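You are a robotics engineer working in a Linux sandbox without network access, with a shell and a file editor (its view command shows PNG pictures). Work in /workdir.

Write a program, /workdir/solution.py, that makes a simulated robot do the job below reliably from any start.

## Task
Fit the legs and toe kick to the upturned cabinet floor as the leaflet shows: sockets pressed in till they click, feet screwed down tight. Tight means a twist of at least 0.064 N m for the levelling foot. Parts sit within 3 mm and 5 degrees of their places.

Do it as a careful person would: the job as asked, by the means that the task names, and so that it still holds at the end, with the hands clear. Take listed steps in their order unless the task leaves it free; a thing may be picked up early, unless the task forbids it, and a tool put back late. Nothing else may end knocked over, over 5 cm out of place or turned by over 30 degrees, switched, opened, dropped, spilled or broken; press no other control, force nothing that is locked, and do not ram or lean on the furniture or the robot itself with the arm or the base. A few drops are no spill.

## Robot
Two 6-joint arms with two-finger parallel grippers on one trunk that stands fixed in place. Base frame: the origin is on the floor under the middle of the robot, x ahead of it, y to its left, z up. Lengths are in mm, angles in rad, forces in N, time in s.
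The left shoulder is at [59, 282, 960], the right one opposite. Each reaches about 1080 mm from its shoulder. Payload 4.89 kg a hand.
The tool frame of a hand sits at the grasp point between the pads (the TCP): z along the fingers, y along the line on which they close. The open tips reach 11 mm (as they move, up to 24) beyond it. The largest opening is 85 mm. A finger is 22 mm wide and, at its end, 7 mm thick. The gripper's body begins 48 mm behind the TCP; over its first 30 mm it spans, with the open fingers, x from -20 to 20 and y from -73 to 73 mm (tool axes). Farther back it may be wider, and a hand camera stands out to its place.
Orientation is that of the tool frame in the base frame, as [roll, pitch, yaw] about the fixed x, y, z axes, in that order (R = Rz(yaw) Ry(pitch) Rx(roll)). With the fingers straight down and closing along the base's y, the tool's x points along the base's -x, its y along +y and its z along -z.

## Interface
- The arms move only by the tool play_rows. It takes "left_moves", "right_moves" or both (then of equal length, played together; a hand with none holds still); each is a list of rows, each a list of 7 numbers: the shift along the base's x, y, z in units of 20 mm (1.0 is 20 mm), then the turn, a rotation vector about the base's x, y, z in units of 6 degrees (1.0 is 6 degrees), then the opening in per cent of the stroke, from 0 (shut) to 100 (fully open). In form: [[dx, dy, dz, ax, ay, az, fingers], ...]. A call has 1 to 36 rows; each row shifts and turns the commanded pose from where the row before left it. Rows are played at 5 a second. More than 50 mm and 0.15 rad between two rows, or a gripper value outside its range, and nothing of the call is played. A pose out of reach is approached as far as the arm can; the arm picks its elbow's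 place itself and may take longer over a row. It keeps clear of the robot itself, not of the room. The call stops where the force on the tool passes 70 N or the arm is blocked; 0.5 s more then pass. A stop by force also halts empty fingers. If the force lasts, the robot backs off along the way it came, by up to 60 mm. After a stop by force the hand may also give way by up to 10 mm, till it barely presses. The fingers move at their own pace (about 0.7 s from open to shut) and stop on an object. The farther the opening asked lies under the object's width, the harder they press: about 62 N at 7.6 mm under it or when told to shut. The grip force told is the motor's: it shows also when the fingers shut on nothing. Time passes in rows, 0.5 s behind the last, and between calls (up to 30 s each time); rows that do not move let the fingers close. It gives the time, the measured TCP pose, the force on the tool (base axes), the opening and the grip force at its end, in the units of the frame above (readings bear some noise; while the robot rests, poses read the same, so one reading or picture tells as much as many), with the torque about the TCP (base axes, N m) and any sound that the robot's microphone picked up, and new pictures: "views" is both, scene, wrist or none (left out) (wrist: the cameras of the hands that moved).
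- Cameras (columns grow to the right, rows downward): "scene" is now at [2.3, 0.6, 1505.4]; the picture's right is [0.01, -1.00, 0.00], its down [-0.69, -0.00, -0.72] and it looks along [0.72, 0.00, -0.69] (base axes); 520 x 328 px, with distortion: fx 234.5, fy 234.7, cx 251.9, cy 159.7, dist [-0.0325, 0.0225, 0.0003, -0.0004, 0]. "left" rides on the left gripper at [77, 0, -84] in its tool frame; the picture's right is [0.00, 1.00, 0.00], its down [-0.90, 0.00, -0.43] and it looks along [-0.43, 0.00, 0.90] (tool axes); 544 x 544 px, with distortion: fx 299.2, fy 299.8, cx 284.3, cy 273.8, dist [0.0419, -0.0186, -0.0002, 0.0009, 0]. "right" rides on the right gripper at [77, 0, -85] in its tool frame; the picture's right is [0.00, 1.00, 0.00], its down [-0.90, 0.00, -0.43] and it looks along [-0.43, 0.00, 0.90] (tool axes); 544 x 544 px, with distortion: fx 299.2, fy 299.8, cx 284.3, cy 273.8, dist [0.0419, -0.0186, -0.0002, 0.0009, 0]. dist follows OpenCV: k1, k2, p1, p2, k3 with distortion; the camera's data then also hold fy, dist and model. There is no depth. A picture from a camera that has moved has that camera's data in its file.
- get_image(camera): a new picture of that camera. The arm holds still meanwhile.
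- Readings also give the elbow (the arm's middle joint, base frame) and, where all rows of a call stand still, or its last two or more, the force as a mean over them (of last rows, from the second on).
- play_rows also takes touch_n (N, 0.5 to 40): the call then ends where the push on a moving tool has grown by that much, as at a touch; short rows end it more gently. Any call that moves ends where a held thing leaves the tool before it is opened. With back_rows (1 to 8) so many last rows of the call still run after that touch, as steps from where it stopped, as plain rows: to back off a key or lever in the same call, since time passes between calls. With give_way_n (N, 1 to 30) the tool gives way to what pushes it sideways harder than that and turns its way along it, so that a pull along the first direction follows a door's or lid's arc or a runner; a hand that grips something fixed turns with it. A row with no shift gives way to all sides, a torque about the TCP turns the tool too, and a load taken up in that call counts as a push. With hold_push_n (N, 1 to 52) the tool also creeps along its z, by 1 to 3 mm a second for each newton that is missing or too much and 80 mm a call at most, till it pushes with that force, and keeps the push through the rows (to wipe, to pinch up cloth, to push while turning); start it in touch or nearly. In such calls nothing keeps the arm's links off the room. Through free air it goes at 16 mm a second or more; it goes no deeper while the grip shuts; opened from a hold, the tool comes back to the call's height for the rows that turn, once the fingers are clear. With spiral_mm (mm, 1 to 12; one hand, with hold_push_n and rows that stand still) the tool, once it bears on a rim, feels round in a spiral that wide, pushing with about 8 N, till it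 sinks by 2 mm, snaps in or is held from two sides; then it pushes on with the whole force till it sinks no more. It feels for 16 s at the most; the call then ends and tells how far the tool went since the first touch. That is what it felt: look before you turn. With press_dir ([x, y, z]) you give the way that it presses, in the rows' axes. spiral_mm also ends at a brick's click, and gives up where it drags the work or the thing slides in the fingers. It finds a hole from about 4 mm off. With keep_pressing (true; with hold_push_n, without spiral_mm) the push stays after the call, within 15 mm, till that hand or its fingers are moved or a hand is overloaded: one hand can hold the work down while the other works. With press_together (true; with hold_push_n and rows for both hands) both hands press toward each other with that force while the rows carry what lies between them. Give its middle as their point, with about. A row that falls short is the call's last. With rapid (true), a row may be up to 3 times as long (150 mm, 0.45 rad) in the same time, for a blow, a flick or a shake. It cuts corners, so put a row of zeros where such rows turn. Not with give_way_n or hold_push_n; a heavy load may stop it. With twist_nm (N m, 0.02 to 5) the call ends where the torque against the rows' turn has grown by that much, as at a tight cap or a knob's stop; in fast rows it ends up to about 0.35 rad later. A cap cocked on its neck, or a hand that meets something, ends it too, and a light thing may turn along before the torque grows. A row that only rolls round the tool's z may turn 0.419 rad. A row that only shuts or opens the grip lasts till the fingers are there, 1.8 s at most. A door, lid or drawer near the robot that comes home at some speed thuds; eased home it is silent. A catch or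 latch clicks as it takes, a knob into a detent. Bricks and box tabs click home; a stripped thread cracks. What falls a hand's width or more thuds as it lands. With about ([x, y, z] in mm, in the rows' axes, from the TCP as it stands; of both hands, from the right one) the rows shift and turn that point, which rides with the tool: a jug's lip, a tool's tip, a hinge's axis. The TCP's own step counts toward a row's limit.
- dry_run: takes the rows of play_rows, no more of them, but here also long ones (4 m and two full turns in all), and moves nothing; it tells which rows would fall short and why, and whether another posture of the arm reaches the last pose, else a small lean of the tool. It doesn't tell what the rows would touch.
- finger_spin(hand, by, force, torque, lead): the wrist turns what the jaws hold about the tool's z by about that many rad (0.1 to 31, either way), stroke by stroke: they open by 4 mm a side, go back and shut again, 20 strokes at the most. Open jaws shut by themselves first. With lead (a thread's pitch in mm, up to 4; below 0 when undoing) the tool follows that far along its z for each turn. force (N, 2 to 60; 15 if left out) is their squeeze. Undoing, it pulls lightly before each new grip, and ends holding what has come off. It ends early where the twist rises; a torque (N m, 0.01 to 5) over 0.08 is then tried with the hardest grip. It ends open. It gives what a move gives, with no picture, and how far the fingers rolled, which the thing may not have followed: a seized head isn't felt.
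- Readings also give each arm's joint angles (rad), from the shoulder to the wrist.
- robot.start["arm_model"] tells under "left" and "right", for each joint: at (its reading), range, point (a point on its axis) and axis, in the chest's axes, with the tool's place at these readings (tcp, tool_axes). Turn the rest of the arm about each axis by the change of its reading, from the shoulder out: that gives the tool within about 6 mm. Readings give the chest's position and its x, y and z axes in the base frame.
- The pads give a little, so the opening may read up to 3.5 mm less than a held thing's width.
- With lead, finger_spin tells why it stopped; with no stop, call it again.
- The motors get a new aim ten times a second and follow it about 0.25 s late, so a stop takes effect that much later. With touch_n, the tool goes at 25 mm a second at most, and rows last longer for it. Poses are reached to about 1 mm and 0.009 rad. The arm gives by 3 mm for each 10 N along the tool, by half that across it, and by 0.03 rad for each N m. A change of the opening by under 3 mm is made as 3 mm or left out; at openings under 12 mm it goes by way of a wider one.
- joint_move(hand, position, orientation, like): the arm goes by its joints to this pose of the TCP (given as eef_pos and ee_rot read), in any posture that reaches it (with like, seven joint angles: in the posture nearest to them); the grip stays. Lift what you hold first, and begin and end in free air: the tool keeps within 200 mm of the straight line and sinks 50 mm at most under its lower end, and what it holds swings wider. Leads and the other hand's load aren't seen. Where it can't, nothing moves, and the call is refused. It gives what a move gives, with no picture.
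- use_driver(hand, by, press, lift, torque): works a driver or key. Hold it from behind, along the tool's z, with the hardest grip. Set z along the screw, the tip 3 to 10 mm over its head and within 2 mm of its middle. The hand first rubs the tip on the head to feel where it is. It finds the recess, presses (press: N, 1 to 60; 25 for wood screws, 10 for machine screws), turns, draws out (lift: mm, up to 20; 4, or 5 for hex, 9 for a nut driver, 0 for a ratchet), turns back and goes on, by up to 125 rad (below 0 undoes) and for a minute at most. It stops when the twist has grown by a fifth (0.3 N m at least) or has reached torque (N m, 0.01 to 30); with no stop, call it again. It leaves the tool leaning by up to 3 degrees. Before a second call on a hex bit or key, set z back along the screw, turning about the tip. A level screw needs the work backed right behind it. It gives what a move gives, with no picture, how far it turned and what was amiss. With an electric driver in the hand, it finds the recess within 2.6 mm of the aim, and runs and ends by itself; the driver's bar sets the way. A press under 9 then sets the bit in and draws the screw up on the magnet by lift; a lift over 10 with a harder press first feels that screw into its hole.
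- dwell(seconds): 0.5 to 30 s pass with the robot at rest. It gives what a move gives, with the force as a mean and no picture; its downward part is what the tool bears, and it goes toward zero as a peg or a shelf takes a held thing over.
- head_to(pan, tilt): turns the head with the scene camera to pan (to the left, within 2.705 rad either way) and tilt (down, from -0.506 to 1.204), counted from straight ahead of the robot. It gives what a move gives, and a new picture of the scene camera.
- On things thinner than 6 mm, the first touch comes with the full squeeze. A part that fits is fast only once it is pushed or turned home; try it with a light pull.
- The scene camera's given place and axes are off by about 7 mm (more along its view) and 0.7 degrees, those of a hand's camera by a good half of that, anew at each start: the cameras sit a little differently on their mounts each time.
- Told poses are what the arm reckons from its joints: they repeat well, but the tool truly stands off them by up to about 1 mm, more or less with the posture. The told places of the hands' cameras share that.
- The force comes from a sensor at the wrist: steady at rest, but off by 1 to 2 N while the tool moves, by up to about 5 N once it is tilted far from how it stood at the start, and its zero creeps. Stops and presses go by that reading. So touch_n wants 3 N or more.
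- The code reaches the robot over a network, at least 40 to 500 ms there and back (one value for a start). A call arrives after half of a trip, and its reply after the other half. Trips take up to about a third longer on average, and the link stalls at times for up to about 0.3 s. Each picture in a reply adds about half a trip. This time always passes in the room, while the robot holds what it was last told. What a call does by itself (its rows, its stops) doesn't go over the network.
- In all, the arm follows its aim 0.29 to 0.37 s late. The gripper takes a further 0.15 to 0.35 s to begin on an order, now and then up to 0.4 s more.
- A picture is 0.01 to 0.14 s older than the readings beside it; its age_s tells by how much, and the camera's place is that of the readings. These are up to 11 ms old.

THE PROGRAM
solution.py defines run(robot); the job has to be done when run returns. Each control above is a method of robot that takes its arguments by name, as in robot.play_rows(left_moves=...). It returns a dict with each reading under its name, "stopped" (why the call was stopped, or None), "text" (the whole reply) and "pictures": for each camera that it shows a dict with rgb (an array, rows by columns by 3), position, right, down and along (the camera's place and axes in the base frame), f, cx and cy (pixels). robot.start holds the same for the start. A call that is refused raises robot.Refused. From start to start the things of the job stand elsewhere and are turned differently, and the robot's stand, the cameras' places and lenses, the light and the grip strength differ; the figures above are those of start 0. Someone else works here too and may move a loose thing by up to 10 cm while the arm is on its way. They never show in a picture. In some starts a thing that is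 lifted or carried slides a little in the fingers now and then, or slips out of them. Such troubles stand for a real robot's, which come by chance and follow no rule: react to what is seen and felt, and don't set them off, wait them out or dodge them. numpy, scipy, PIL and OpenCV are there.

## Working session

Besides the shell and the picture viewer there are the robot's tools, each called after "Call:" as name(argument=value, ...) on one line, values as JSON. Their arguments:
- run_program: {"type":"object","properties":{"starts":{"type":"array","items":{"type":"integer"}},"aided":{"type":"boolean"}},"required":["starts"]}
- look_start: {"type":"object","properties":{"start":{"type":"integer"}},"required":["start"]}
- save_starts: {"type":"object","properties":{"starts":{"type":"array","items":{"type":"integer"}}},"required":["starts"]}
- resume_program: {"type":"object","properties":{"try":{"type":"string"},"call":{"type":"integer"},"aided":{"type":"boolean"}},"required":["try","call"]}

Start 0 reads:
clock: 0.0
left_eef_pos: [717.3, 282.5, 1008.1]
left_ee_rot: [3.141, 0.0, 3.14]
left_force: [0.0, 0.0, 0.0]
left_torque: [0.0, 0.0, 0.0]
left_grip_width: 85.2
left_grip_force: 0.0
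left_joint angles: [0.005, 0.431, 0.0, 1.388, 1.819, 1.571, 0.003]
left_elbow: [238.0, 411.9, 1345.9]
right_eef_pos: [408.2, -592.6, 1008.4]
right_ee_rot: [3.14, -0.002, 3.142]
right_force: [0.0, 0.0, 0.0]
right_torque: [0.0, 0.0, 0.0]
right_grip_width: 85.2
right_grip_force: 0.1
right_joint angles: [-0.812, -0.257, 0.0, 2.138, 1.881, 1.571, -0.812]
right_elbow: [-9.1, -337.2, 1371.0]
chest position: [-0.0, 0.0, 960.0]
chest axes: [[1.0, -0.0004, 0.0], [0.0004, 1.0, 0.0], [0.0, 0.0, 1.0]]
head pan, tilt: [0.007, 0.761]
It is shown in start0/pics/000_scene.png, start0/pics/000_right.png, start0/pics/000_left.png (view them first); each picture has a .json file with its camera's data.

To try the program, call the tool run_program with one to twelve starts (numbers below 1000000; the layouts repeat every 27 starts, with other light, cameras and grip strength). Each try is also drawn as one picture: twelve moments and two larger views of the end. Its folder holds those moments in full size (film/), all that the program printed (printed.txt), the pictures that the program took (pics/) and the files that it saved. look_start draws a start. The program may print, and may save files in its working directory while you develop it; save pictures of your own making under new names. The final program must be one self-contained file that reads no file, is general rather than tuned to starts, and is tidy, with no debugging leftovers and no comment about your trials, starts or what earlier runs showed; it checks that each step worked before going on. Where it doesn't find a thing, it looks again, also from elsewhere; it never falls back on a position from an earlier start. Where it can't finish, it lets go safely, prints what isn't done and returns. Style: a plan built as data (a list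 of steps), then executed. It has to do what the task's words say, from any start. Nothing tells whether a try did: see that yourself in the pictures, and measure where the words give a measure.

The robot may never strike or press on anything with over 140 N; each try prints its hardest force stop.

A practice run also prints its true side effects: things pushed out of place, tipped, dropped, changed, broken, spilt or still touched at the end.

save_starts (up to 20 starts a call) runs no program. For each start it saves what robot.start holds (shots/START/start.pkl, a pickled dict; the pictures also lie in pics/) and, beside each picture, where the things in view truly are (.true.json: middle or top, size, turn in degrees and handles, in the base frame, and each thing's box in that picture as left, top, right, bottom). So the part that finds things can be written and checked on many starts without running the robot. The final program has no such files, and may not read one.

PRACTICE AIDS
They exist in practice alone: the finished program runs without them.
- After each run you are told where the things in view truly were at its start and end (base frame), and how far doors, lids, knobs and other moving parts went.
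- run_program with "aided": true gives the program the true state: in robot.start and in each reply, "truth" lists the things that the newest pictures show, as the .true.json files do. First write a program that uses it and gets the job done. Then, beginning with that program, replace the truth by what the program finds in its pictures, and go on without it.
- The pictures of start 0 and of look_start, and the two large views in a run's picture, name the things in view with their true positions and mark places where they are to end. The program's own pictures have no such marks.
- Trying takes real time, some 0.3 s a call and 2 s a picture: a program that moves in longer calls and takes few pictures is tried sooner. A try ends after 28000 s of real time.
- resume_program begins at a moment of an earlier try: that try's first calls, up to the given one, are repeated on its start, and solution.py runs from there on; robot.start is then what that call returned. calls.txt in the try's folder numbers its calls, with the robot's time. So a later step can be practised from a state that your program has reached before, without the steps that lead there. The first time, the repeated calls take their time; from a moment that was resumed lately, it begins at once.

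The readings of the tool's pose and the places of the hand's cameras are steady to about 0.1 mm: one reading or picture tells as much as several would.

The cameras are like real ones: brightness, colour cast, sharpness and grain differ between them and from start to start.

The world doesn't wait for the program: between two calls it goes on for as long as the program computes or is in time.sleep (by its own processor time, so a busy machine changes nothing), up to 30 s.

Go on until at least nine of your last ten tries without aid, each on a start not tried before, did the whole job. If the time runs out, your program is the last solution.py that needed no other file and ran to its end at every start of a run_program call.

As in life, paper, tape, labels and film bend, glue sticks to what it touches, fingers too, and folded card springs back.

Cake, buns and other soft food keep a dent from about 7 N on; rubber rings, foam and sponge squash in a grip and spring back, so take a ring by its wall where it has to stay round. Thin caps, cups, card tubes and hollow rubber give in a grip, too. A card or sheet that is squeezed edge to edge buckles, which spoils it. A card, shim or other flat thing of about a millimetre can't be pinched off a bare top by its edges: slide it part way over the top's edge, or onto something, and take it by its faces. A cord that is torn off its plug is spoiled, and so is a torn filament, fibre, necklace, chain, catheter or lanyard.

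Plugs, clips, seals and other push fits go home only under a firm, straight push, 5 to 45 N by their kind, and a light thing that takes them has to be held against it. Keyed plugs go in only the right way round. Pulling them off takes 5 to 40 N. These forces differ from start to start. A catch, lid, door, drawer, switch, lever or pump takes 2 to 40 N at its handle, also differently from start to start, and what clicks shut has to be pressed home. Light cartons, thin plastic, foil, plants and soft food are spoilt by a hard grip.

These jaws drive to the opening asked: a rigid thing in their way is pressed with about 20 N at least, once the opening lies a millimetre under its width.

```bash
cd /workdir && ls -laR . | head -50 && cat start0/pics/*.json
```

```text
.:
total 16
drwxr-xr-x  4 agent agent 4096 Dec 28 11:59 .
drwxr-xr-x 22 root  root  4096 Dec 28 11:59 ..
drwxr-xr-x  2 agent agent 4096 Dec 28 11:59 pics
drwxr-xr-x  3 agent agent 4096 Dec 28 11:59 start0

./pics:
total 8
drwxr-xr-x 2 agent agent 4096 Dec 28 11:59 .
drwxr-xr-x 4 agent agent 4096 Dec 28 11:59 ..

./start0:
total 12
drwxr-xr-x 3 agent agent 4096 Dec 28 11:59 .
drwxr-xr-x 4 agent agent 4096 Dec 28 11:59 ..
drwxr-xr-x 2 agent agent 4096 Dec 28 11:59 pics

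./start0/pics:
total 1124
drwxr-xr-x 2 agent agent   4096 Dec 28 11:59 .
drwxr-xr-x 3 agent agent   4096 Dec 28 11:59 ..
-rw-r--r-- 1 agent agent    272 Jan  1  1970 000_left.json
-rw-r--r-- 1 agent agent 445571 Jan  1  1970 000_left.png
-rw-r--r-- 1 agent agent    270 Jan  1  1970 000_right.json
-rw-r--r-- 1 agent agent 411369 Jan  1  1970 000_right.png
-rw-r--r-- 1 agent agent    267 Jan  1  1970 000_scene.json
-rw-r--r-- 1 agent agent 267481 Jan  1  1970 000_scene.png
{"position": [640.3, 281.9, 1092.6], "right": [-0.0005, 1.0, 0.0006], "down": [0.9035, 0.0002, 0.4286], "along": [0.4286, 0.0007, -0.9035], "f": 299.2, "cx": 284.3, "cy": 273.8, "fy": 299.8, "dist": [0.0419, -0.0186, -0.0002, 0.0009, 0], "model": "radial", "age_s": 0.037}{"position": [332.0, -592.3, 1092.9], "right": [-0.002, 1.0, 0.0014], "down": [0.9043, 0.0013, 0.427], "along": [0.427, 0.0022, -0.9043], "f": 299.2, "cx": 284.3, "cy": 273.8, "fy": 299.8, "dist": [0.0419, -0.0186, -0.0002, 0.0009, 0], "model": "radial", "age_s": 0.046}{"position": [2.3, 0.6, 1505.4], "right": [0.0058, -1.0, 0.0], "down": [-0.6901, -0.004, -0.7237], "along": [0.7237, 0.0042, -0.6901], "f": 234.5, "cx": 251.9, "cy": 159.7, "fy": 234.7, "dist": [-0.0325, 0.0225, 0.0003, -0.0004, 0], "model": "radial", "age_s": 0.053}
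```

View /workdir/start0/pics/000_scene.png

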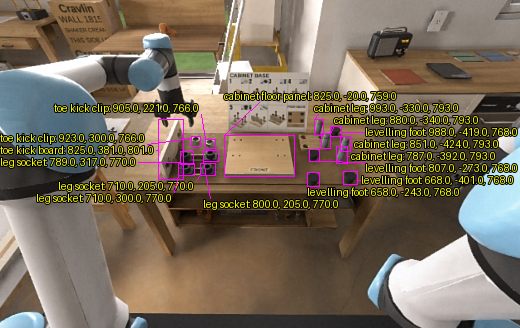

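View /workdir/start0/pics/000_left.png

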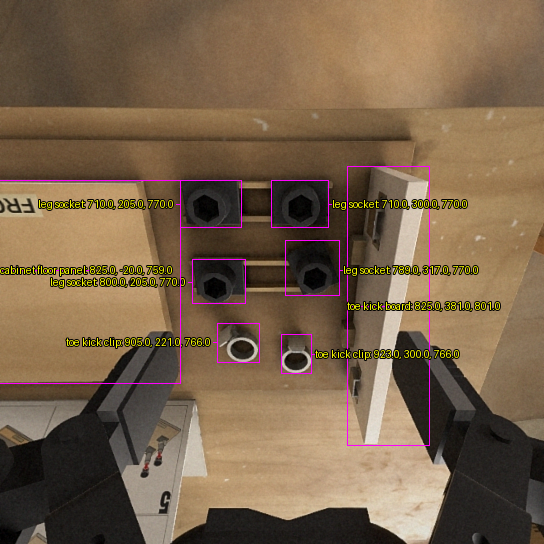

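View /workdir/start0/pics/000_right.png

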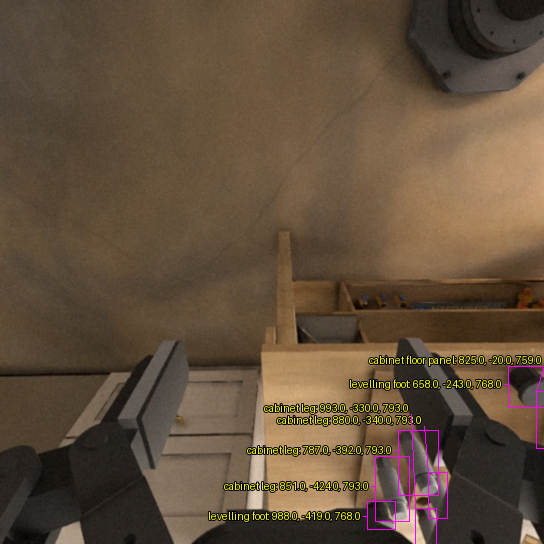

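Call:
save_starts(starts=[0,1,2,3,4,5,6,7,8,9,10,11,12,13,14,15,16,17,18,19])

```text
shots/0: start.pkl, pics/000_scene.true.json, pics/000_right.true.json, pics/000_left.true.json
shots/1: start.pkl, pics/000_scene.true.json, pics/000_right.true.json, pics/000_left.true.json
shots/2: start.pkl, pics/000_scene.true.json, pics/000_right.true.json, pics/000_left.true.json
shots/3: start.pkl, pics/000_scene.true.json, pics/000_right.true.json, pics/000_left.true.json
shots/4: start.pkl, pics/000_scene.true.json, pics/000_right.true.json, pics/000_left.true.json
shots/5: start.pkl, pics/000_scene.true.json, pics/000_right.true.json, pics/000_left.true.json
shots/6: start.pkl, pics/000_scene.true.json, pics/000_right.true.json, pics/000_left.true.json
shots/7: start.pkl, pics/000_scene.true.json, pics/000_right.true.json, pics/000_left.true.json
shots/8: start.pkl, pics/000_scene.true.json, pics/000_right.true.json, pics/000_left.true.json
shots/9: start.pkl, pics/000_scene.true.json, pics/000_right.true.json, pics/000_left.true.json
shots/10: start.pkl, pics/000_scene.true.json, pics/000_right.true.json, pics/000_left.true.json
shots/11: start.pkl, pics/000_scene.true.json, pics/000_right.true.json, pics/000_left.true.json
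shots/12: start.pkl, pics/000_scene.true.json, pics/000_right.true.json, pics/000_left.true.json
shots/13: start.pkl, pics/000_scene.true.json, pics/000_right.true.json, pics/000_left.true.json
shots/14: start.pkl, pics/000_scene.true.json, pics/000_right.true.json, pics/000_left.true.json
shots/15: start.pkl, pics/000_scene.true.json, pics/000_right.true.json, pics/000_left.true.json
shots/16: start.pkl, pics/000_scene.true.json, pics/000_right.true.json, pics/000_left.true.json
shots/17: start.pkl, pics/000_scene.true.json, pics/000_right.true.json, pics/000_left.true.json
shots/18: start.pkl, pics/000_scene.true.json, pics/000_right.true.json, pics/000_left.true.json
shots/19: start.pkl, pics/000_scene.true.json, pics/000_right.true.json, pics/000_left.true.json
```

```bash
cd /workdir && ls -R shots | head -40; nproc; free -g; python3 -c "import cv2, scipy, numpy; print(cv2.__version__, scipy.__version__, numpy.__version__)"; python3 --version; pip list 2>/dev/null
```

```text
shots:
0
1
10
11
12
13
14
15
16
17
18
19
2
3
4
5
6
7
8
9

shots/0:
pics
start.pkl

shots/0/pics:
000_left.json
000_left.png
000_left.true.json
000_right.json
000_right.png
000_right.true.json
000_scene.json
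000_scene.png
000_scene.true.json

shots/1:
pics
start.pkl
2
               total        used        free      shared  buff/cache   available
Mem:               3           0           3           0           0           3
Swap:              0           0           0
4.12.0 1.16.1 2.3.5
Python 3.13.15
```

```bash
cd /workdir && cat shots/0/pics/000_scene.true.json; echo; python3 -c "
import pickle
s=pickle.load(open('shots/0/start.pkl','rb'))
for k,v in s.items():
    if k=='pictures':
        for c,p in v.items(): print(c,{a:(b if a!='rgb' else b.shape) for a,b in p.items()})
    else: print(k,':',v)
"
```

```text
{"time_s": 0.0, "things": [{"name": "toe kick board", "centre": [825.0, 381.0, 801.0], "size": [300.0, 24.0, 104.0], "yaw": 180.0, "tilt": 0, "foot_top_z": [749.0, 853.0], "box": [158, 119, 183, 179]}, {"name": "cabinet leg", "centre": [851.0, -424.0, 793.0], "size": [32.0, 32.0, 85.0], "yaw": 47.0, "tilt": 0, "foot_top_z": [750.0, 835.0], "box": [340, 136, 350, 151]}, {"name": "cabinet leg", "centre": [880.0, -340.0, 793.0], "size": [32.0, 32.0, 85.0], "yaw": -90.0, "tilt": 0, "foot_top_z": [750.0, 835.0], "box": [321, 133, 330, 148]}, {"name": "cabinet leg", "centre": [787.0, -392.0, 793.0], "size": [32.0, 32.0, 85.0], "yaw": -100.0, "tilt": 0, "foot_top_z": [750.0, 835.0], "box": [336, 146, 347, 163]}, {"name": "cabinet leg", "centre": [993.0, -330.0, 793.0], "size": [32.0, 32.0, 85.0], "yaw": 96.0, "tilt": 0, "foot_top_z": [750.0, 835.0], "box": [314, 119, 323, 135]}, {"name": "toe kick clip", "centre": [905.0, 221.0, 766.0], "size": [42.0, 56.0, 34.0], "yaw": -52.0, "tilt": 0, "foot_top_z": [749.0, 783.0], "box": [205, 139, 215, 148]}, {"name": "toe kick clip", "centre": [923.0, 300.0, 766.0], "size": [42.0, 56.0, 34.0], "yaw": -90.0, "tilt": 0, "foot_top_z":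 [749.0, 783.0], "box": [191, 136, 200, 146]}, {"name": "leg socket", "centre": [710.0, 205.0, 770.0], "size": [60.0, 48.0, 40.0], "yaw": -90.0, "tilt": 0, "foot_top_z": [750.0, 790.0], "box": [200, 163, 215, 175]}, {"name": "levelling foot", "centre": [658.0, -243.0, 768.0], "size": [50.0, 50.0, 36.0], "yaw": 33.0, "tilt": 0, "foot_top_z": [750.0, 786.0], "box": [307, 172, 319, 186]}, {"name": "leg socket", "centre": [710.0, 300.0, 770.0], "size": [60.0, 48.0, 40.0], "yaw": -90.0, "tilt": 0, "foot_top_z": [750.0, 790.0], "box": [178, 163, 194, 175]}, {"name": "levelling foot", "centre": [668.0, -401.0, 768.0], "size": [50.0, 50.0, 36.0], "yaw": -179.0, "tilt": 0, "foot_top_z": [750.0, 786.0], "box": [343, 171, 357, 184]}, {"name": "leg socket", "centre": [800.0, 205.0, 770.0], "size": [60.0, 48.0, 40.0], "yaw": -90.0, "tilt": 0, "foot_top_z": [750.0, 790.0], "box": [203, 150, 218, 161]}, {"name": "levelling foot", "centre": [807.0, -273.0, 768.0], "size": [50.0, 50.0, 36.0], "yaw": -12.0, "tilt": 0, "foot_top_z": [750.0, 786.0], "box": [309, 149, 319, 161]}, {"name": "leg socket", "centre": [789.0, 317.0, 770.0], "size": [60.0, 48.0, 40.0], "yaw": -157.0, "tilt": 0, "foot_top_z": [750.0, 790.0], "box": [180, 151, 193, 164]}, {"name": "levelling foot", "centre": [988.0, -419.0, 768.0], "size": [50.0, 50.0, 36.0], "yaw": 2.0, "tilt": 0, "foot_top_z": [750.0, 786.0], "box": [330, 126, 341, 136]}, {"name": "cabinet floor panel", "centre": [825.0, -20.0, 759.0], "size": [300.0, 270.0, 18.0], "yaw": -90.0, "tilt": 0, "foot_top_z": [749.0, 768.0], "box": [224, 135, 294, 176]}]}
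stopped : None
text : clock: 0.0
left_eef_pos: [717.3, 282.5, 1008.1]
left_ee_rot: [3.141, 0.0, 3.14]
left_force: [0.0, 0.0, 0.0]
left_torque: [0.0, 0.0, 0.0]
left_grip_width: 85.2
left_grip_force: 0.0
left_joint angles: [0.005, 0.431, 0.0, 1.388, 1.819, 1.571, 0.003]
left_elbow: [238.0, 411.9, 1345.9]
right_eef_pos: [408.2, -592.6, 1008.4]
right_ee_rot: [3.14, -0.002, 3.142]
right_force: [0.0, 0.0, 0.0]
right_torque: [0.0, 0.0, 0.0]
right_grip_width: 85.2
right_grip_force: 0.1
right_joint angles: [-0.812, -0.257, 0.0, 2.138, 1.881, 1.571, -0.812]
right_elbow: [-9.1, -337.2, 1371.0]
chest position: [-0.0, 0.0, 960.0]
chest axes: [[1.0, -0.0004, 0.0], [0.0004, 1.0, 0.0], [0.0, 0.0, 1.0]]
head pan, tilt: [0.007, 0.761]
clock : 0.0
left_eef_pos : [717.3, 282.5, 1008.1]
left_ee_rot : [3.141, 0.0, 3.14]
left_force : [0.0, 0.0, 0.0]
left_torque : [0.0, 0.0, 0.0]
left_grip_width : 85.2
left_grip_force : 0.0
left_joint angles : [0.005, 0.431, 0.0, 1.388, 1.819, 1.571, 0.003]
left_elbow : [238.0, 411.9, 1345.9]
right_eef_pos : [408.2, -592.6, 1008.4]
right_ee_rot : [3.14, -0.002, 3.142]
right_force : [0.0, 0.0, 0.0]
right_torque : [0.0, 0.0, 0.0]
right_grip_width : 85.2
right_grip_force : 0.1
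right_joint angles : [-0.812, -0.257, 0.0, 2.138, 1.881, 1.571, -0.812]
right_elbow : [-9.1, -337.2, 1371.0]
chest position : [-0.0, 0.0, 960.0]
chest axes : [[1.0, -0.0004, 0.0], [0.0004, 1.0, 0.0], [0.0, 0.0, 1.0]]
head pan, tilt : [0.007, 0.761]
scene {'position': array([2.3000e+00, 6.0000e-01, 1.5054e+03]), 'right': array([ 0.0058, -1.    ,  0.    ]), 'down': array([-0.6901, -0.004 , -0.7237]), 'along': array([ 0.7237,  0.0042, -0.6901]), 'f': 234.5, 'cx': 251.9, 'cy': 159.7, 'fy': 234.7, 'dist': array([-0.0325,  0.0225,  0.0003, -0.0004,  0.    ]), 'model': 'radial', 'age_s': 0.053, 'rgb': (328, 520, 3)}
right {'position': array([ 332. , -592.3, 1092.9]), 'right': array([-0.002 ,  1.    ,  0.0014]), 'down': array([0.9043, 0.0013, 0.427 ]), 'along': array([ 0.427 ,  0.0022, -0.9043]), 'f': 299.2, 'cx': 284.3, 'cy': 273.8, 'fy': 299.8, 'dist': array([ 0.0419, -0.0186, -0.0002,  0.0009,  0.    ]), 'model': 'radial', 'age_s': 0.046, 'rgb': (544, 544, 3)}
left {'position': array([ 640.3,  281.9, 1092.6]), 'right': array([-5.e-04,  1.e+00,  6.e-04]), 'down': array([9.035e-01, 2.000e-04, 4.286e-01]), 'along': array([ 4.286e-01,  7.000e-04, -9.035e-01]), 'f': 299.2, 'cx': 284.3, 'cy': 273.8, 'fy': 299.8, 'dist': array([ 0.0419, -0.0186, -0.0002,  0.0009,  0.    ]), 'model': 'radial', 'age_s': 0.037, 'rgb': (544, 544, 3)}
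arm_model : {'left': {'at': [0.00454, 0.43092, 0.0, 1.38736, 1.81828, 1.57062, 0.00401], 'range': [[-2.96706, 2.96706], [-1.65806, 1.95477], [0.0, 0.0], [0.03491, 2.86234], [-1.15192, 4.76475], [-2.96706, 2.96706], [-3.05433, 3.05433]], 'point': [[60.0, 420.0, 0.0], [59.4, 282.0, 0.0], [59.4, 282.0, 0.0], [237.5, 412.2, 386.1], [617.6, 410.5, 290.1], [617.0, 283.5, 290.1], [717.0, 283.0, 190.1]], 'axis': [[0.0, 0.0, -1.0], [0.0046, 1.0, 0.0], [0.0, 0.0, 0.0], [0.0046, 1.0, 0.0], [-0.0046, -1.0, 0.0], [1.0, -0.0046, 0.0], [0.0, 0.0002, 1.0]], 'slides': [False, False, False, False, False, False, False], 'tcp': [717.0, 283.0, 48.1], 'tool_axes': [[-1.0, 0.0005, 0.0], [0.0005, 1.0, -0.0002], [0.0, -0.0002, -1.0]]}, 'right': {'at': [-0.81088, -0.25604, 0.0, 2.1389, 1.88094, 1.57149, -0.81158], 'range': [[-2.96706, 2.96706], [-1.65806, 1.95477], [0.0, 0.0], [0.03491, 2.86234], [-1.15192, 4.76475], [-2.96706, 2.96706], [-3.05433, 3.05433]], 'point': [[60.0, -420.0, 0.0], [160.0, -324.9, 0.0], [160.0, -324.9, 0.0], [-9.1, -337.1, 411.1], [247.9, -607.6, 290.8], [340.0, -520.1, 290.8], [408.7, -592.5, 190.6]], 'axis': [[0.0, 0.0, 1.0], [0.7248, 0.6889, 0.0], [0.0, 0.0, 0.0], [0.7248, 0.6889, 0.0], [-0.7248, -0.6889, 0.0], [-0.6889, 0.7248, 0.0019], [-0.0018, 0.0009, -1.0]], 'slides': [False, False, False, False, False, False, False], 'tcp': [408.4, -592.3, 48.6], 'tool_axes': [[-1.0, -0.0007, 0.0018], [-0.0007, 1.0, 0.0009], [-0.0018, 0.0009, -1.0]]}}
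```

```bash
cd /workdir && python3 -c "
import cv2,numpy as np
ims=[cv2.imread(f'shots/{i}/pics/000_scene.png') for i in range(12)]
ims=[cv2.resize(im[50:230,110:410],None,fx=2,fy=2,interpolation=cv2.INTER_CUBIC) for im in ims]
rows=[np.hstack(ims[i:i+3]) for i in range(0,12,3)]
cv2.imwrite('m_scene.png',np.vstack(rows))
"
```

```text
(no output)
```

View /workdir/m_scene.png

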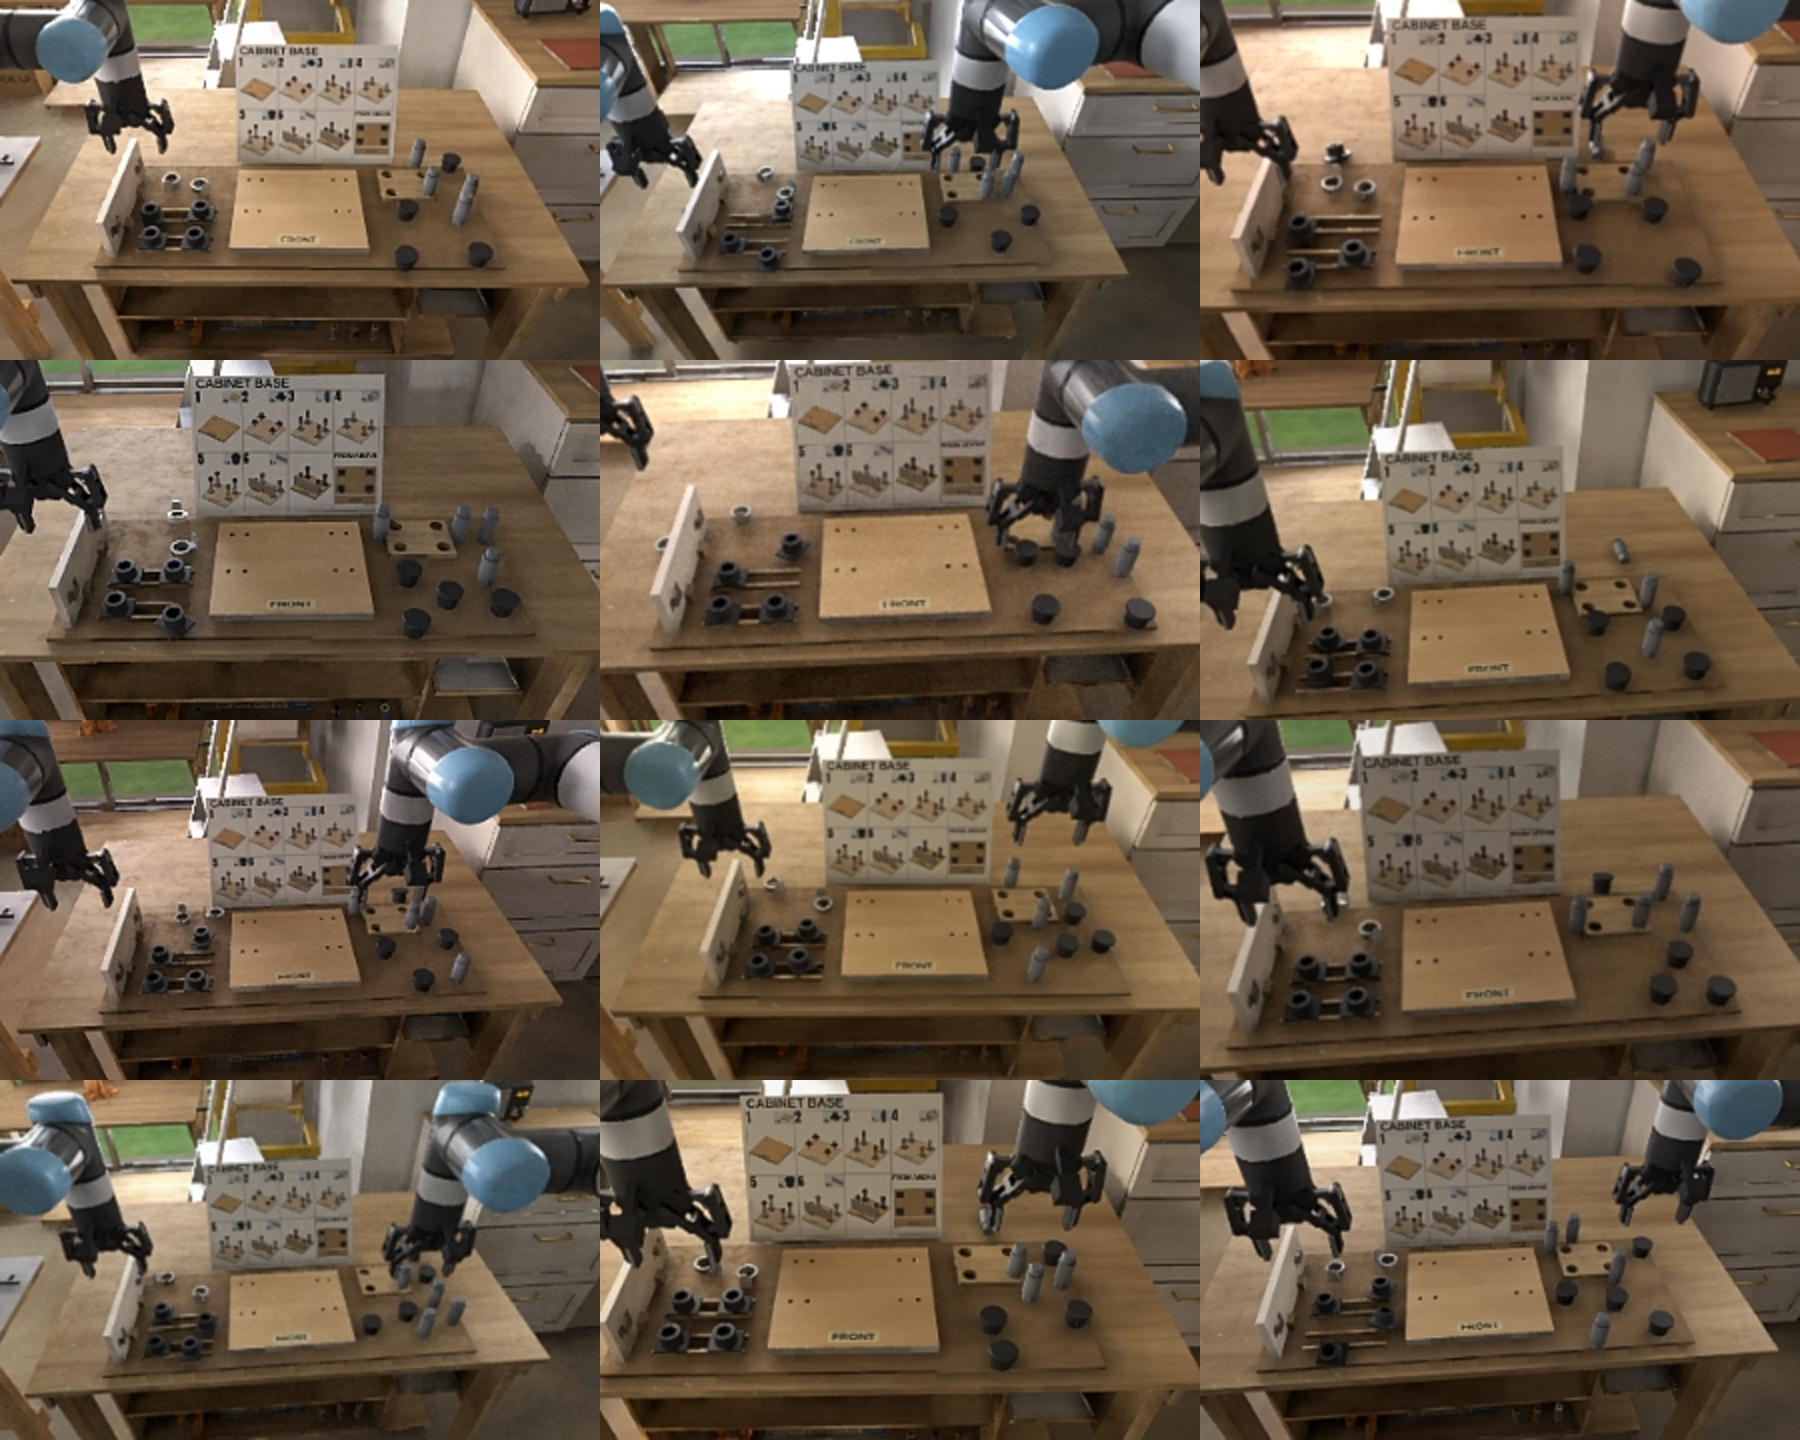

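Call:
save_starts(starts=[20,21,22,23,24,25,26,27,28,29,30,31,32,33,34,35,36,37,38,39])

```text
shots/20: start.pkl, pics/000_scene.true.json, pics/000_right.true.json, pics/000_left.true.json
shots/21: start.pkl, pics/000_scene.true.json, pics/000_right.true.json, pics/000_left.true.json
shots/22: start.pkl, pics/000_scene.true.json, pics/000_right.true.json, pics/000_left.true.json
shots/23: start.pkl, pics/000_scene.true.json, pics/000_right.true.json, pics/000_left.true.json
shots/24: start.pkl, pics/000_scene.true.json, pics/000_right.true.json, pics/000_left.true.json
shots/25: start.pkl, pics/000_scene.true.json, pics/000_right.true.json, pics/000_left.true.json
shots/26: start.pkl, pics/000_scene.true.json, pics/000_right.true.json, pics/000_left.true.json
shots/27: start.pkl, pics/000_scene.true.json, pics/000_right.true.json, pics/000_left.true.json
shots/28: start.pkl, pics/000_scene.true.json, pics/000_right.true.json, pics/000_left.true.json
shots/29: start.pkl, pics/000_scene.true.json, pics/000_right.true.json, pics/000_left.true.json
shots/30: start.pkl, pics/000_scene.true.json, pics/000_right.true.json, pics/000_left.true.json
shots/31: start.pkl, pics/000_scene.true.json, pics/000_right.true.json, pics/000_left.true.json
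shots/32: start.pkl, pics/000_scene.true.json, pics/000_right.true.json, pics/000_left.true.json
shots/33: start.pkl, pics/000_scene.true.json, pics/000_right.true.json, pics/000_left.true.json
shots/34: start.pkl, pics/000_scene.true.json, pics/000_right.true.json, pics/000_left.true.json
shots/35: start.pkl, pics/000_scene.true.json, pics/000_right.true.json, pics/000_left.true.json
shots/36: start.pkl, pics/000_scene.true.json, pics/000_right.true.json, pics/000_left.true.json
shots/37: start.pkl, pics/000_scene.true.json, pics/000_right.true.json, pics/000_left.true.json
shots/38: start.pkl, pics/000_scene.true.json, pics/000_right.true.json, pics/000_left.true.json
shots/39: start.pkl, pics/000_scene.true.json, pics/000_right.true.json, pics/000_left.true.json
```

```bash
cd /workdir && cat > dump.py <<'E'
import json,pickle,sys
for i in map(int,sys.argv[1:]):
    s=pickle.load(open(f'shots/{i}/start.pkl','rb'))
    T={}
    for c in ('scene','left','right'):
        for t in json.load(open(f'shots/{i}/pics/000_{c}.true.json'))['things']:
            T[(t['name'],tuple(t['centre']))]=t
    print('==',i,'L',[round(v) for v in s['left_eef_pos']],'R',[round(v) for v in s['right_eef_pos']], s['head pan, tilt'])
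    last=None
    for k in sorted(T):
        t=T[k]
        if k[0]!=last: print('\n  ' if last else '  ',k[0].split()[-1],end=': ',sep='')
        last=k[0]
        print('(%d,%d,%d y%d%s)'%(*t['centre'],t['yaw'],' t%d'%t['tilt'] if t['tilt'] else ''),end=' ')
    print()
E
python3 dump.py $(seq 0 28)
```

```text
== 0 L [717, 282, 1008] R [408, -593, 1008] [0.007, 0.761]
  panel: (825,-20,759 y-90) 
  leg: (787,-392,793 y-100) (851,-424,793 y47) (880,-340,793 y-90) (993,-330,793 y96) 
  socket: (710,205,770 y-90) (710,300,770 y-90) (789,317,770 y-157) (800,205,770 y-90) 
  foot: (658,-243,768 y33) (668,-401,768 y-179) (807,-273,768 y-12) (988,-419,768 y2) 
  board: (825,381,801 y180) 
  clip: (905,221,766 y-52) (923,300,766 y-90) 
== 1 L [596, 386, 1019] R [541, -145, 1090] [-0.019, 0.798]
  panel: (775,30,759 y-90) 
  leg: (830,-290,793 y-90) (835,-348,793 y64) (906,-386,793 y-95) (938,-218,793 y-173) 
  socket: (612,253,770 y-12 t1) (660,350,770 y-90) (768,481,760 y-177) (776,246,770 y0 t2) 
  foot: (652,-291,768 y44) (737,-383,768 y-40) (738,-176,768 y-3) (946,-287,768 y-126) 
  board: (775,431,801 y180) 
  clip: (856,249,766 y66) (938,324,766 y-107) 
== 2 L [594, 303, 1012] R [591, -221, 1078] [-0.037, 0.78]
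  panel: (775,-20,759 y-90) 
  leg: (830,-340,793 y-90) (845,-207,792 y5) (905,-381,793 y52) (997,-297,756 y-100 t90) 
  socket: (616,296,770 y3 t1) (660,205,770 y-90) (728,316,770 y-4 t3) (974,292,760 y120 t26) 
  foot: (605,-385,768 y111) (640,-214,768 y-166) (766,-369,768 y5) (777,-221,768 y-59) 
  board: (775,381,801 y180) 
  clip: (846,215,766 y-111) (877,282,766 y80) 
== 3 L [638, 315, 1015] R [399, -588, 1002] [0.0, 0.756]
  leg: (782,-399,793 y31) (908,-433,793 y-62) (915,-378,793 y59) (921,-214,792 y42) 
  socket: (674,189,770 y-127 t2) (710,300,770 y-90) (800,205,770 y-90) (800,300,770 y-90) 
  foot: (659,-240,768 y-172) (708,-411,768 y-14) (730,-315,768 y88) (790,-250,768 y-90) 
  board: (825,381,801 y180) 
  clip: (890,199,766 y32) (1005,228,765 y100 t18) 
== 4 L [680, 352, 1064] R [566, -238, 995] [-0.054, 0.789]
  panel: (775,-70,759 y-90) 
  leg: (733,-489,793 y160) (799,-466,793 y172) (830,-390,793 y-90) (992,-468,756 y-89 t90) 
  socket: (660,155,770 y-90) (660,250,770 y-90) (750,250,770 y-90) (826,139,769 y-26) 
  foot: (615,-473,768 y95) (634,-312,768 y-66) (775,-392,768 y-177) (780,-313,768 y175) 
  board: (775,331,801 y180) 
  clip: (861,393,762 y-19 t11) (945,256,766 y-81) 
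== 5 L [518, 214, 1088] R [406, -609, 997] [-0.07, 0.651]
  leg: (740,-390,793 y179) (886,-429,793 y-36) (944,-263,792 y-10) (1090,-432,756 y-94 t90) 
  socket: (710,155,770 y-90) (727,246,770 y-171) (800,155,770 y-90) (815,240,770 y44) 
  foot: (670,-303,768 y93) (684,-459,768 y-143) (818,-302,768 y-152) (820,-463,768 y92) 
  board: (825,331,801 y180) 
  clip: (943,278,766 y-95) (957,148,766 y-136) 
== 6 L [626, 306, 1066] R [583, -213, 1080] [-0.059, 0.726]
  panel: (825,-70,759 y-90) 
  leg: (688,-448,793 y141) (880,-390,793 y-90) (900,-439,793 y-9) (951,-253,792 y-105) 
  socket: (710,155,770 y-90) (710,250,770 y-90) (800,250,770 y-90) (866,155,769 y-21) 
  foot: (678,-361,768 y-19) (790,-300,768 y-90) (814,-466,768 y28) (1015,-397,764 y113 t21) 
  board: (825,331,801 y180) 
  clip: (965,216,766 y95) (973,131,766 y-179) 
== 7 L [687, 261, 996] R [642, -266, 1092] [-0.009, 0.785]
  panel: (775,-70,759 y-90) 
  leg: (641,-318,793 y-177) (792,-361,793 y-15) (900,-454,793 y-23) (942,-325,793 y111) 
  socket: (660,250,770 y-90) (675,168,770 y33) (750,250,770 y-90) (770,162,770 y-135) 
  foot: (716,-402,768 y64) (728,-485,768 y27) (756,-268,768 y32) (819,-449,768 y-176) 
  board: (775,331,801 y180) 
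  clip: (876,137,766 y101) (946,265,766 y-46) 
== 8 L [532, 178, 1077] R [385, -621, 1021] [-0.093, 0.757]
  leg: (818,-483,793 y71) (830,-390,793 y-90) (834,-264,792 y159) (921,-465,793 y124) 
  socket: (660,155,770 y-90) (660,250,770 y-90) (750,155,770 y-90) (750,250,770 y-90) 
  foot: (631,-475,768 y59) (644,-375,768 y-117) (727,-434,768 y153) (968,-349,763 y-139 t18) 
  board: (775,331,801 y180) 
  clip: (859,144,766 y-60) (957,227,765 y43 t19) 
== 9 L [613, 257, 1040] R [542, -284, 1057] [-0.073, 0.747]
  panel: (775,-70,759 y-90) 
  leg: (659,-394,793 y41) (692,-480,793 y38) (759,-453,793 y-167) (830,-390,793 y-90) 
  socket: (648,169,770 y178) (660,250,770 y-90) (729,138,770 y-10 t3) (775,252,770 y-1 t3) 
  foot: (686,-269,768 y116) (724,-370,768 y10) (864,-467,768 y95) (966,-464,764 y169 t20) 
  board: (775,331,801 y180) 
  clip: (850,163,766 y-93) (927,270,766 y-176) 
== 10 L [512, 228, 1084] R [574, -210, 1084] [-0.014, 0.759]
  leg: (770,-308,793 y-99) (804,-378,793 y25) (830,-290,793 y-90) (1019,-263,756 y87 t90) 
  socket: (660,255,770 y-90) (660,350,770 y-90) (750,255,770 y-90) (750,350,770 y-90) 
  foot: (613,-227,768 y-22) (696,-223,768 y-1) (709,-382,768 y-71) (884,-381,768 y-147) 
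  board: (775,431,801 y180) 
  clip: (839,246,766 y-88) (872,332,766 y-33) 
== 11 L [529, 184, 1091] R [622, -348, 1050] [-0.082, 0.771]
  panel: (775,-70,759 y-90) 
  leg: (607,-302,793 y177) (793,-392,793 y-44) (912,-263,792 y-60) (939,-321,793 y-41) 
  socket: (617,222,769 y81 t26) (697,125,769 y66 t26) (750,250,770 y-90) (792,136,770 y162 t1) 
  foot: (637,-441,768 y-91) (714,-369,768 y87) (742,-265,768 y-158) (885,-483,768 y-56) 
  board: (775,331,801 y180) 
  clip: (873,250,766 y-90) (901,133,766 y137) 
== 12 L [702, 378, 1041] R [637, -286, 1094] [-0.019, 0.763]
  hinge: (732,742,835 y179) 
  leg: (712,-364,793 y31) (843,-413,793 y13) (931,-256,792 y164) (971,-444,793 y-103) 
  socket: (667,254,769 y55 t26) (684,144,770 y164 t3) (800,250,770 y-90) (1011,256,760 y-86) 
  foot: (659,-288,768 y71) (679,-472,768 y8) (756,-480,768 y48) (817,-268,768 y49) 
  board: (825,331,801 y180) 
  clip: (892,148,766 y-33) (924,231,766 y144) 
== 13 L [593, 236, 1035] R [551, -260, 1095] [0.099, 0.651]
  panel: (825,-20,759 y-90) 
  leg: (654,-346,793 y99) (880,-340,793 y-90) (915,-408,793 y103) (1079,-357,756 y-95 t90) 
  socket: (710,300,770 y-52) (751,207,769 y-96 t26) (800,300,770 y-90) (867,194,769 y-102) 
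  foot: (713,-252,768 y136) (749,-438,768 y-178) (799,-321,768 y-48) (924,-196,768 y1) 
  board: (825,381,801 y180) 
  clip: (764,434,762 y-91 t17) (962,300,766 y-144) 
== 14 L [573, 271, 1040] R [598, -220, 1004] [0.079, 0.789]
  panel: (775,30,759 y-90) 
  leg: (779,-232,793 y21) (830,-290,793 y-90) (836,-380,793 y55) (841,-164,792 y27) 
  socket: (587,184,760 y90 t26) (660,255,770 y-90) (660,350,770 y-90) (759,367,770 y-87) 
  foot: (631,-202,768 y1) (686,-362,768 y-160) (711,-250,768 y149) (965,-338,764 y171 t22) 
  board: (775,431,801 y180) 
  clip: (912,329,766 y-21) (917,225,766 y57) 
== 15 L [552, 226, 1001] R [534, -264, 1032] [-0.11, 0.78]
  panel: (775,-70,759 y-90) 
  leg: (679,-460,793 y160) (824,-425,793 y145) (1020,-392,756 y-89 t90) 
  board: (775,-70,756 y-90) 
  socket: (610,159,769 y59 t26) (650,276,770 y-7) (735,157,770 y156) (750,250,770 y-90) 
  foot: (655,-390,768 y-90) (655,-300,768 y-90) (740,-390,768 y-90) (752,-299,768 y133) 
  board: (775,331,801 y180) 
  clip: (852,174,766 y-29) (950,248,766 y-29) 
== 16 L [532, 286, 1049] R [528, -189, 1028] [-0.068, 0.763]
  panel: (825,-20,759 y-90) 
  leg: (682,-336,793 y108) (798,-241,793 y-103) (848,-424,793 y134) (880,-340,793 y-90) 
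  socket: (680,177,769 y-72 t26) (710,300,770 y-90) (823,275,770 y-9 t3) (894,180,769 y148) 
  foot: (656,-415,768 y-179) (728,-424,768 y-164) (961,-431,768 y-168) (995,-350,768 y-107) 
  board: (825,381,801 y180) 
  clip: (798,433,763 y-87 t17) (980,293,766 y91) 
== 17 L [592, 354, 1006] R [417, -569, 1102] [0.014, 0.794]
  panel: (775,30,759 y-90) 
  leg: (830,-290,793 y-90) (900,-200,793 y-90) (943,-351,793 y68) (1020,-246,756 y97 t90) 
  socket: (588,343,765 y111 t50) (660,255,770 y-90) (772,289,770 y38 t4) (959,359,764 y62 t23) 
  foot: (631,-344,768 y131) (653,-243,768 y-158) (741,-235,768 y-171) (860,-375,768 y-74) 
  board: (775,431,801 y180) 
  clip: (862,336,766 y56) (873,255,766 y-90) 
== 18 L [640, 304, 1007] R [619, -133, 1024] [0.045, 0.745]
  panel: (825,30,759 y-90) 
  leg: (698,-368,793 y-78) (836,-357,793 y163) (880,-290,793 y-90) (945,-354,793 y-134) 
  socket: (660,237,769 y106 t2) (710,350,770 y-90) (753,264,770 y156) (786,351,770 y4) 
  foot: (672,-178,768 y67) (757,-282,768 y-86) (763,-390,768 y116) (798,-160,768 y-172) 
  board: (825,431,801 y180) 
  clip: (897,252,766 y-26) (1014,365,763 y-69 t14) 
== 19 L [634, 256, 1010] R [648, -164, 1005] [-0.002, 0.78]
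  panel: (775,-20,759 y-90) 
  leg: (645,-314,793 y118) (796,-217,792 y-141) (830,-340,793 y-90) (890,-202,792 y-94) 
  socket: (605,220,765 y179 t18) (750,205,770 y-90) (750,300,770 y-90) (944,287,769 y-103) 
  foot: (646,-402,768 y85) (734,-436,768 y-72) (747,-336,768 y-143) (929,-430,768 y-12) 
  board: (775,381,801 y180) 
  clip: (873,300,766 y-90) (897,176,766 y117) 
== 20 L [527, 193, 1090] R [616, -203, 1097] [-0.115, 0.792]
  panel: (775,-70,759 y-90) 
  leg: (752,-360,793 y68) (830,-390,793 y-90) (873,-452,793 y-2) (875,-262,792 y60) 
  socket: (605,253,769 y123 t26) (735,140,770 y154) (790,238,770 y-40 t2) (925,133,769 y-88) 
  foot: (655,-300,768 y-90) (661,-450,768 y92) (747,-425,768 y-162) (758,-296,768 y179) 
  board: (775,331,801 y180) 
  clip: (589,152,763 y-9 t22) (919,271,766 y-100) 
== 21 L [580, 342, 1092] R [620, -250, 1023] [-0.03, 0.785]
  panel: (775,-20,759 y-90) 
  leg: (674,-398,793 y70) (830,-340,793 y-90) (874,-214,792 y49) (915,-395,793 y146) 
  socket: (615,239,770 y-20 t1) (750,300,770 y-90) (766,208,770 y131) (869,200,769 y-7) 
  foot: (604,-254,768 y-70) (605,-420,768 y-122) (745,-438,768 y125) (846,-417,768 y-1) 
  board: (775,381,801 y180) 
  clip: (767,438,762 y71 t14) (935,289,766 y151) 
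== 22 L [510, 309, 1002] R [552, -243, 1080] [-0.052, 0.805]
  panel: (775,-20,759 y-90) 
  leg: (608,-170,792 y179) (643,-417,793 y-85) (797,-370,793 y-77) (824,-431,793 y-52) 
  socket: (589,196,764 y-124 t32) (660,300,770 y-90) (750,205,770 y-90) (750,300,770 y-90) 
  foot: (606,-278,768 y-42) (701,-222,768 y-36) (703,-433,768 y-7) (724,-314,768 y89) 
  board: (775,381,801 y180) 
  clip: (825,210,766 y33) (896,279,766 y179) 
== 23 L [604, 351, 1040] R [604, -284, 1024] [-0.023, 0.801]
  panel: (775,-20,759 y-90) 
  leg: (627,-404,793 y45) (793,-392,793 y-37) (793,-290,793 y173) (1010,-417,756 y-93 t90) 
  socket: (638,187,770 y-33 t3) (672,294,770 y-21) (750,205,770 y-90) (768,327,770 y-2) 
  foot: (655,-340,768 y-90) (655,-250,768 y-90) (711,-413,768 y50) (893,-421,768 y92) 
  board: (775,381,801 y180) 
  clip: (865,314,766 y18) (962,296,763 y-158 t17) 
== 24 L [511, 231, 1091] R [587, -281, 998] [-0.017, 0.616]
  panel: (775,-20,759 y-90) 
  leg: (740,-351,793 y48) (776,-414,793 y-37) (830,-340,793 y-90) (993,-295,756 y101 t90) 
  socket: (641,283,770 y-29) (660,205,770 y-90) (750,205,770 y-90) (750,300,770 y-90) 
  foot: (602,-352,768 y39) (610,-240,768 y91) (648,-430,768 y-78) (850,-418,768 y-170) 
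  board: (775,381,801 y180) 
  clip: (880,218,766 y61) (973,312,762 y-118 t11) 
== 25 L [541, 302, 1018] R [577, -180, 1074] [0.026, 0.756]
  panel: (825,-20,759 y-90) 
  leg: (801,-427,793 y136) (873,-395,793 y-127) (880,-340,793 y-90) (999,-419,793 y119) 
  socket: (699,321,770 y173) (710,205,770 y-90) (800,300,770 y-90) (840,195,769 y81 t26) 
  foot: (697,-331,768 y64) (731,-417,768 y101) (789,-338,768 y87) (799,-251,768 y-26) 
  board: (825,381,801 y180) 
  clip: (924,190,766 y156) (998,283,766 y9) 
== 26 L [643, 340, 1004] R [599, -217, 1061] [0.049, 0.768]
  panel: (775,30,759 y-90) 
  leg: (635,-218,793 y1) (771,-324,793 y-27) (830,-290,793 y-90) (1017,-229,756 y103 t90) 
  socket: (660,255,770 y-90) (660,350,770 y-90) (750,255,770 y-90) (750,350,770 y-90) 
  foot: (661,-332,768 y-177) (750,-259,768 y92) (771,-183,768 y85) (901,-373,768 y69) 
  board: (775,431,801 y180) 
  clip: (843,257,766 y107) (912,366,766 y-12) 
== 27 L [520, 210, 1094] R [416, -591, 994] [-0.049, 0.738]
  leg: (787,-392,793 y-100) (851,-424,793 y47) (880,-340,793 y-90) (993,-330,793 y96) 
  socket: (710,205,770 y-90) (710,300,770 y-90) (789,317,770 y-157) (800,205,770 y-90) 
  foot: (658,-243,768 y33) (668,-401,768 y-179) (807,-273,768 y-12) (988,-419,768 y2) 
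  board: (825,381,801 y180) 
  clip: (905,221,766 y-52) (923,300,766 y-90) 
== 28 L [696, 367, 1035] R [639, -177, 1075] [0.026, 0.77]
  panel: (775,30,759 y-90) 
  leg: (830,-290,793 y-90) (835,-348,793 y64) (906,-386,793 y-95) (938,-218,793 y-173) 
  socket: (612,253,770 y-12 t1) (660,350,770 y-90) (768,481,760 y-177) (776,246,770 y0 t2) 
  foot: (652,-291,768 y44) (737,-383,768 y-40) (738,-176,768 y-3) (946,-287,768 y-126) 
  board: (775,431,801 y180) 
  clip: (856,249,766 y66) (938,324,766 y-107) 
```

Call:
look_start(start=2)

```text
clock: 0.0
left_eef_pos: [594.2, 302.9, 1012.2]
left_ee_rot: [-3.141, 0.0, 3.14]
left_force: [0.0, 0.0, 0.0]
left_torque: [0.0, 0.0, 0.0]
left_grip_width: 85.1
left_grip_force: 0.1
left_joint angles: [-0.031, 0.14, 0.0, 1.759, 1.899, 1.571, -0.033]
left_elbow: [118.9, 415.1, 1380.9]
right_eef_pos: [591.4, -220.6, 1078.3]
right_ee_rot: [-3.141, 0.0, 3.141]
right_force: [0.0, 0.0, 0.0]
right_torque: [0.0, 0.0, 0.0]
right_grip_width: 85.1
right_grip_force: 0.0
right_joint angles: [0.12, 0.152, 0.0, 1.571, 1.723, 1.571, 0.122]
right_elbow: [122.9, -405.0, 1379.8]
chest position: [0.1, 0.1, 960.0]
chest axes: [[1.0, -0.0004, 0.0], [0.0004, 1.0, 0.0], [0.0, 0.0, 1.0]]
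head pan, tilt: [-0.037, 0.78]
pictures: runs/003_start2/pics/000_scene.png, runs/003_start2/pics/000_right.png, runs/003_start2/pics/000_left.png
```

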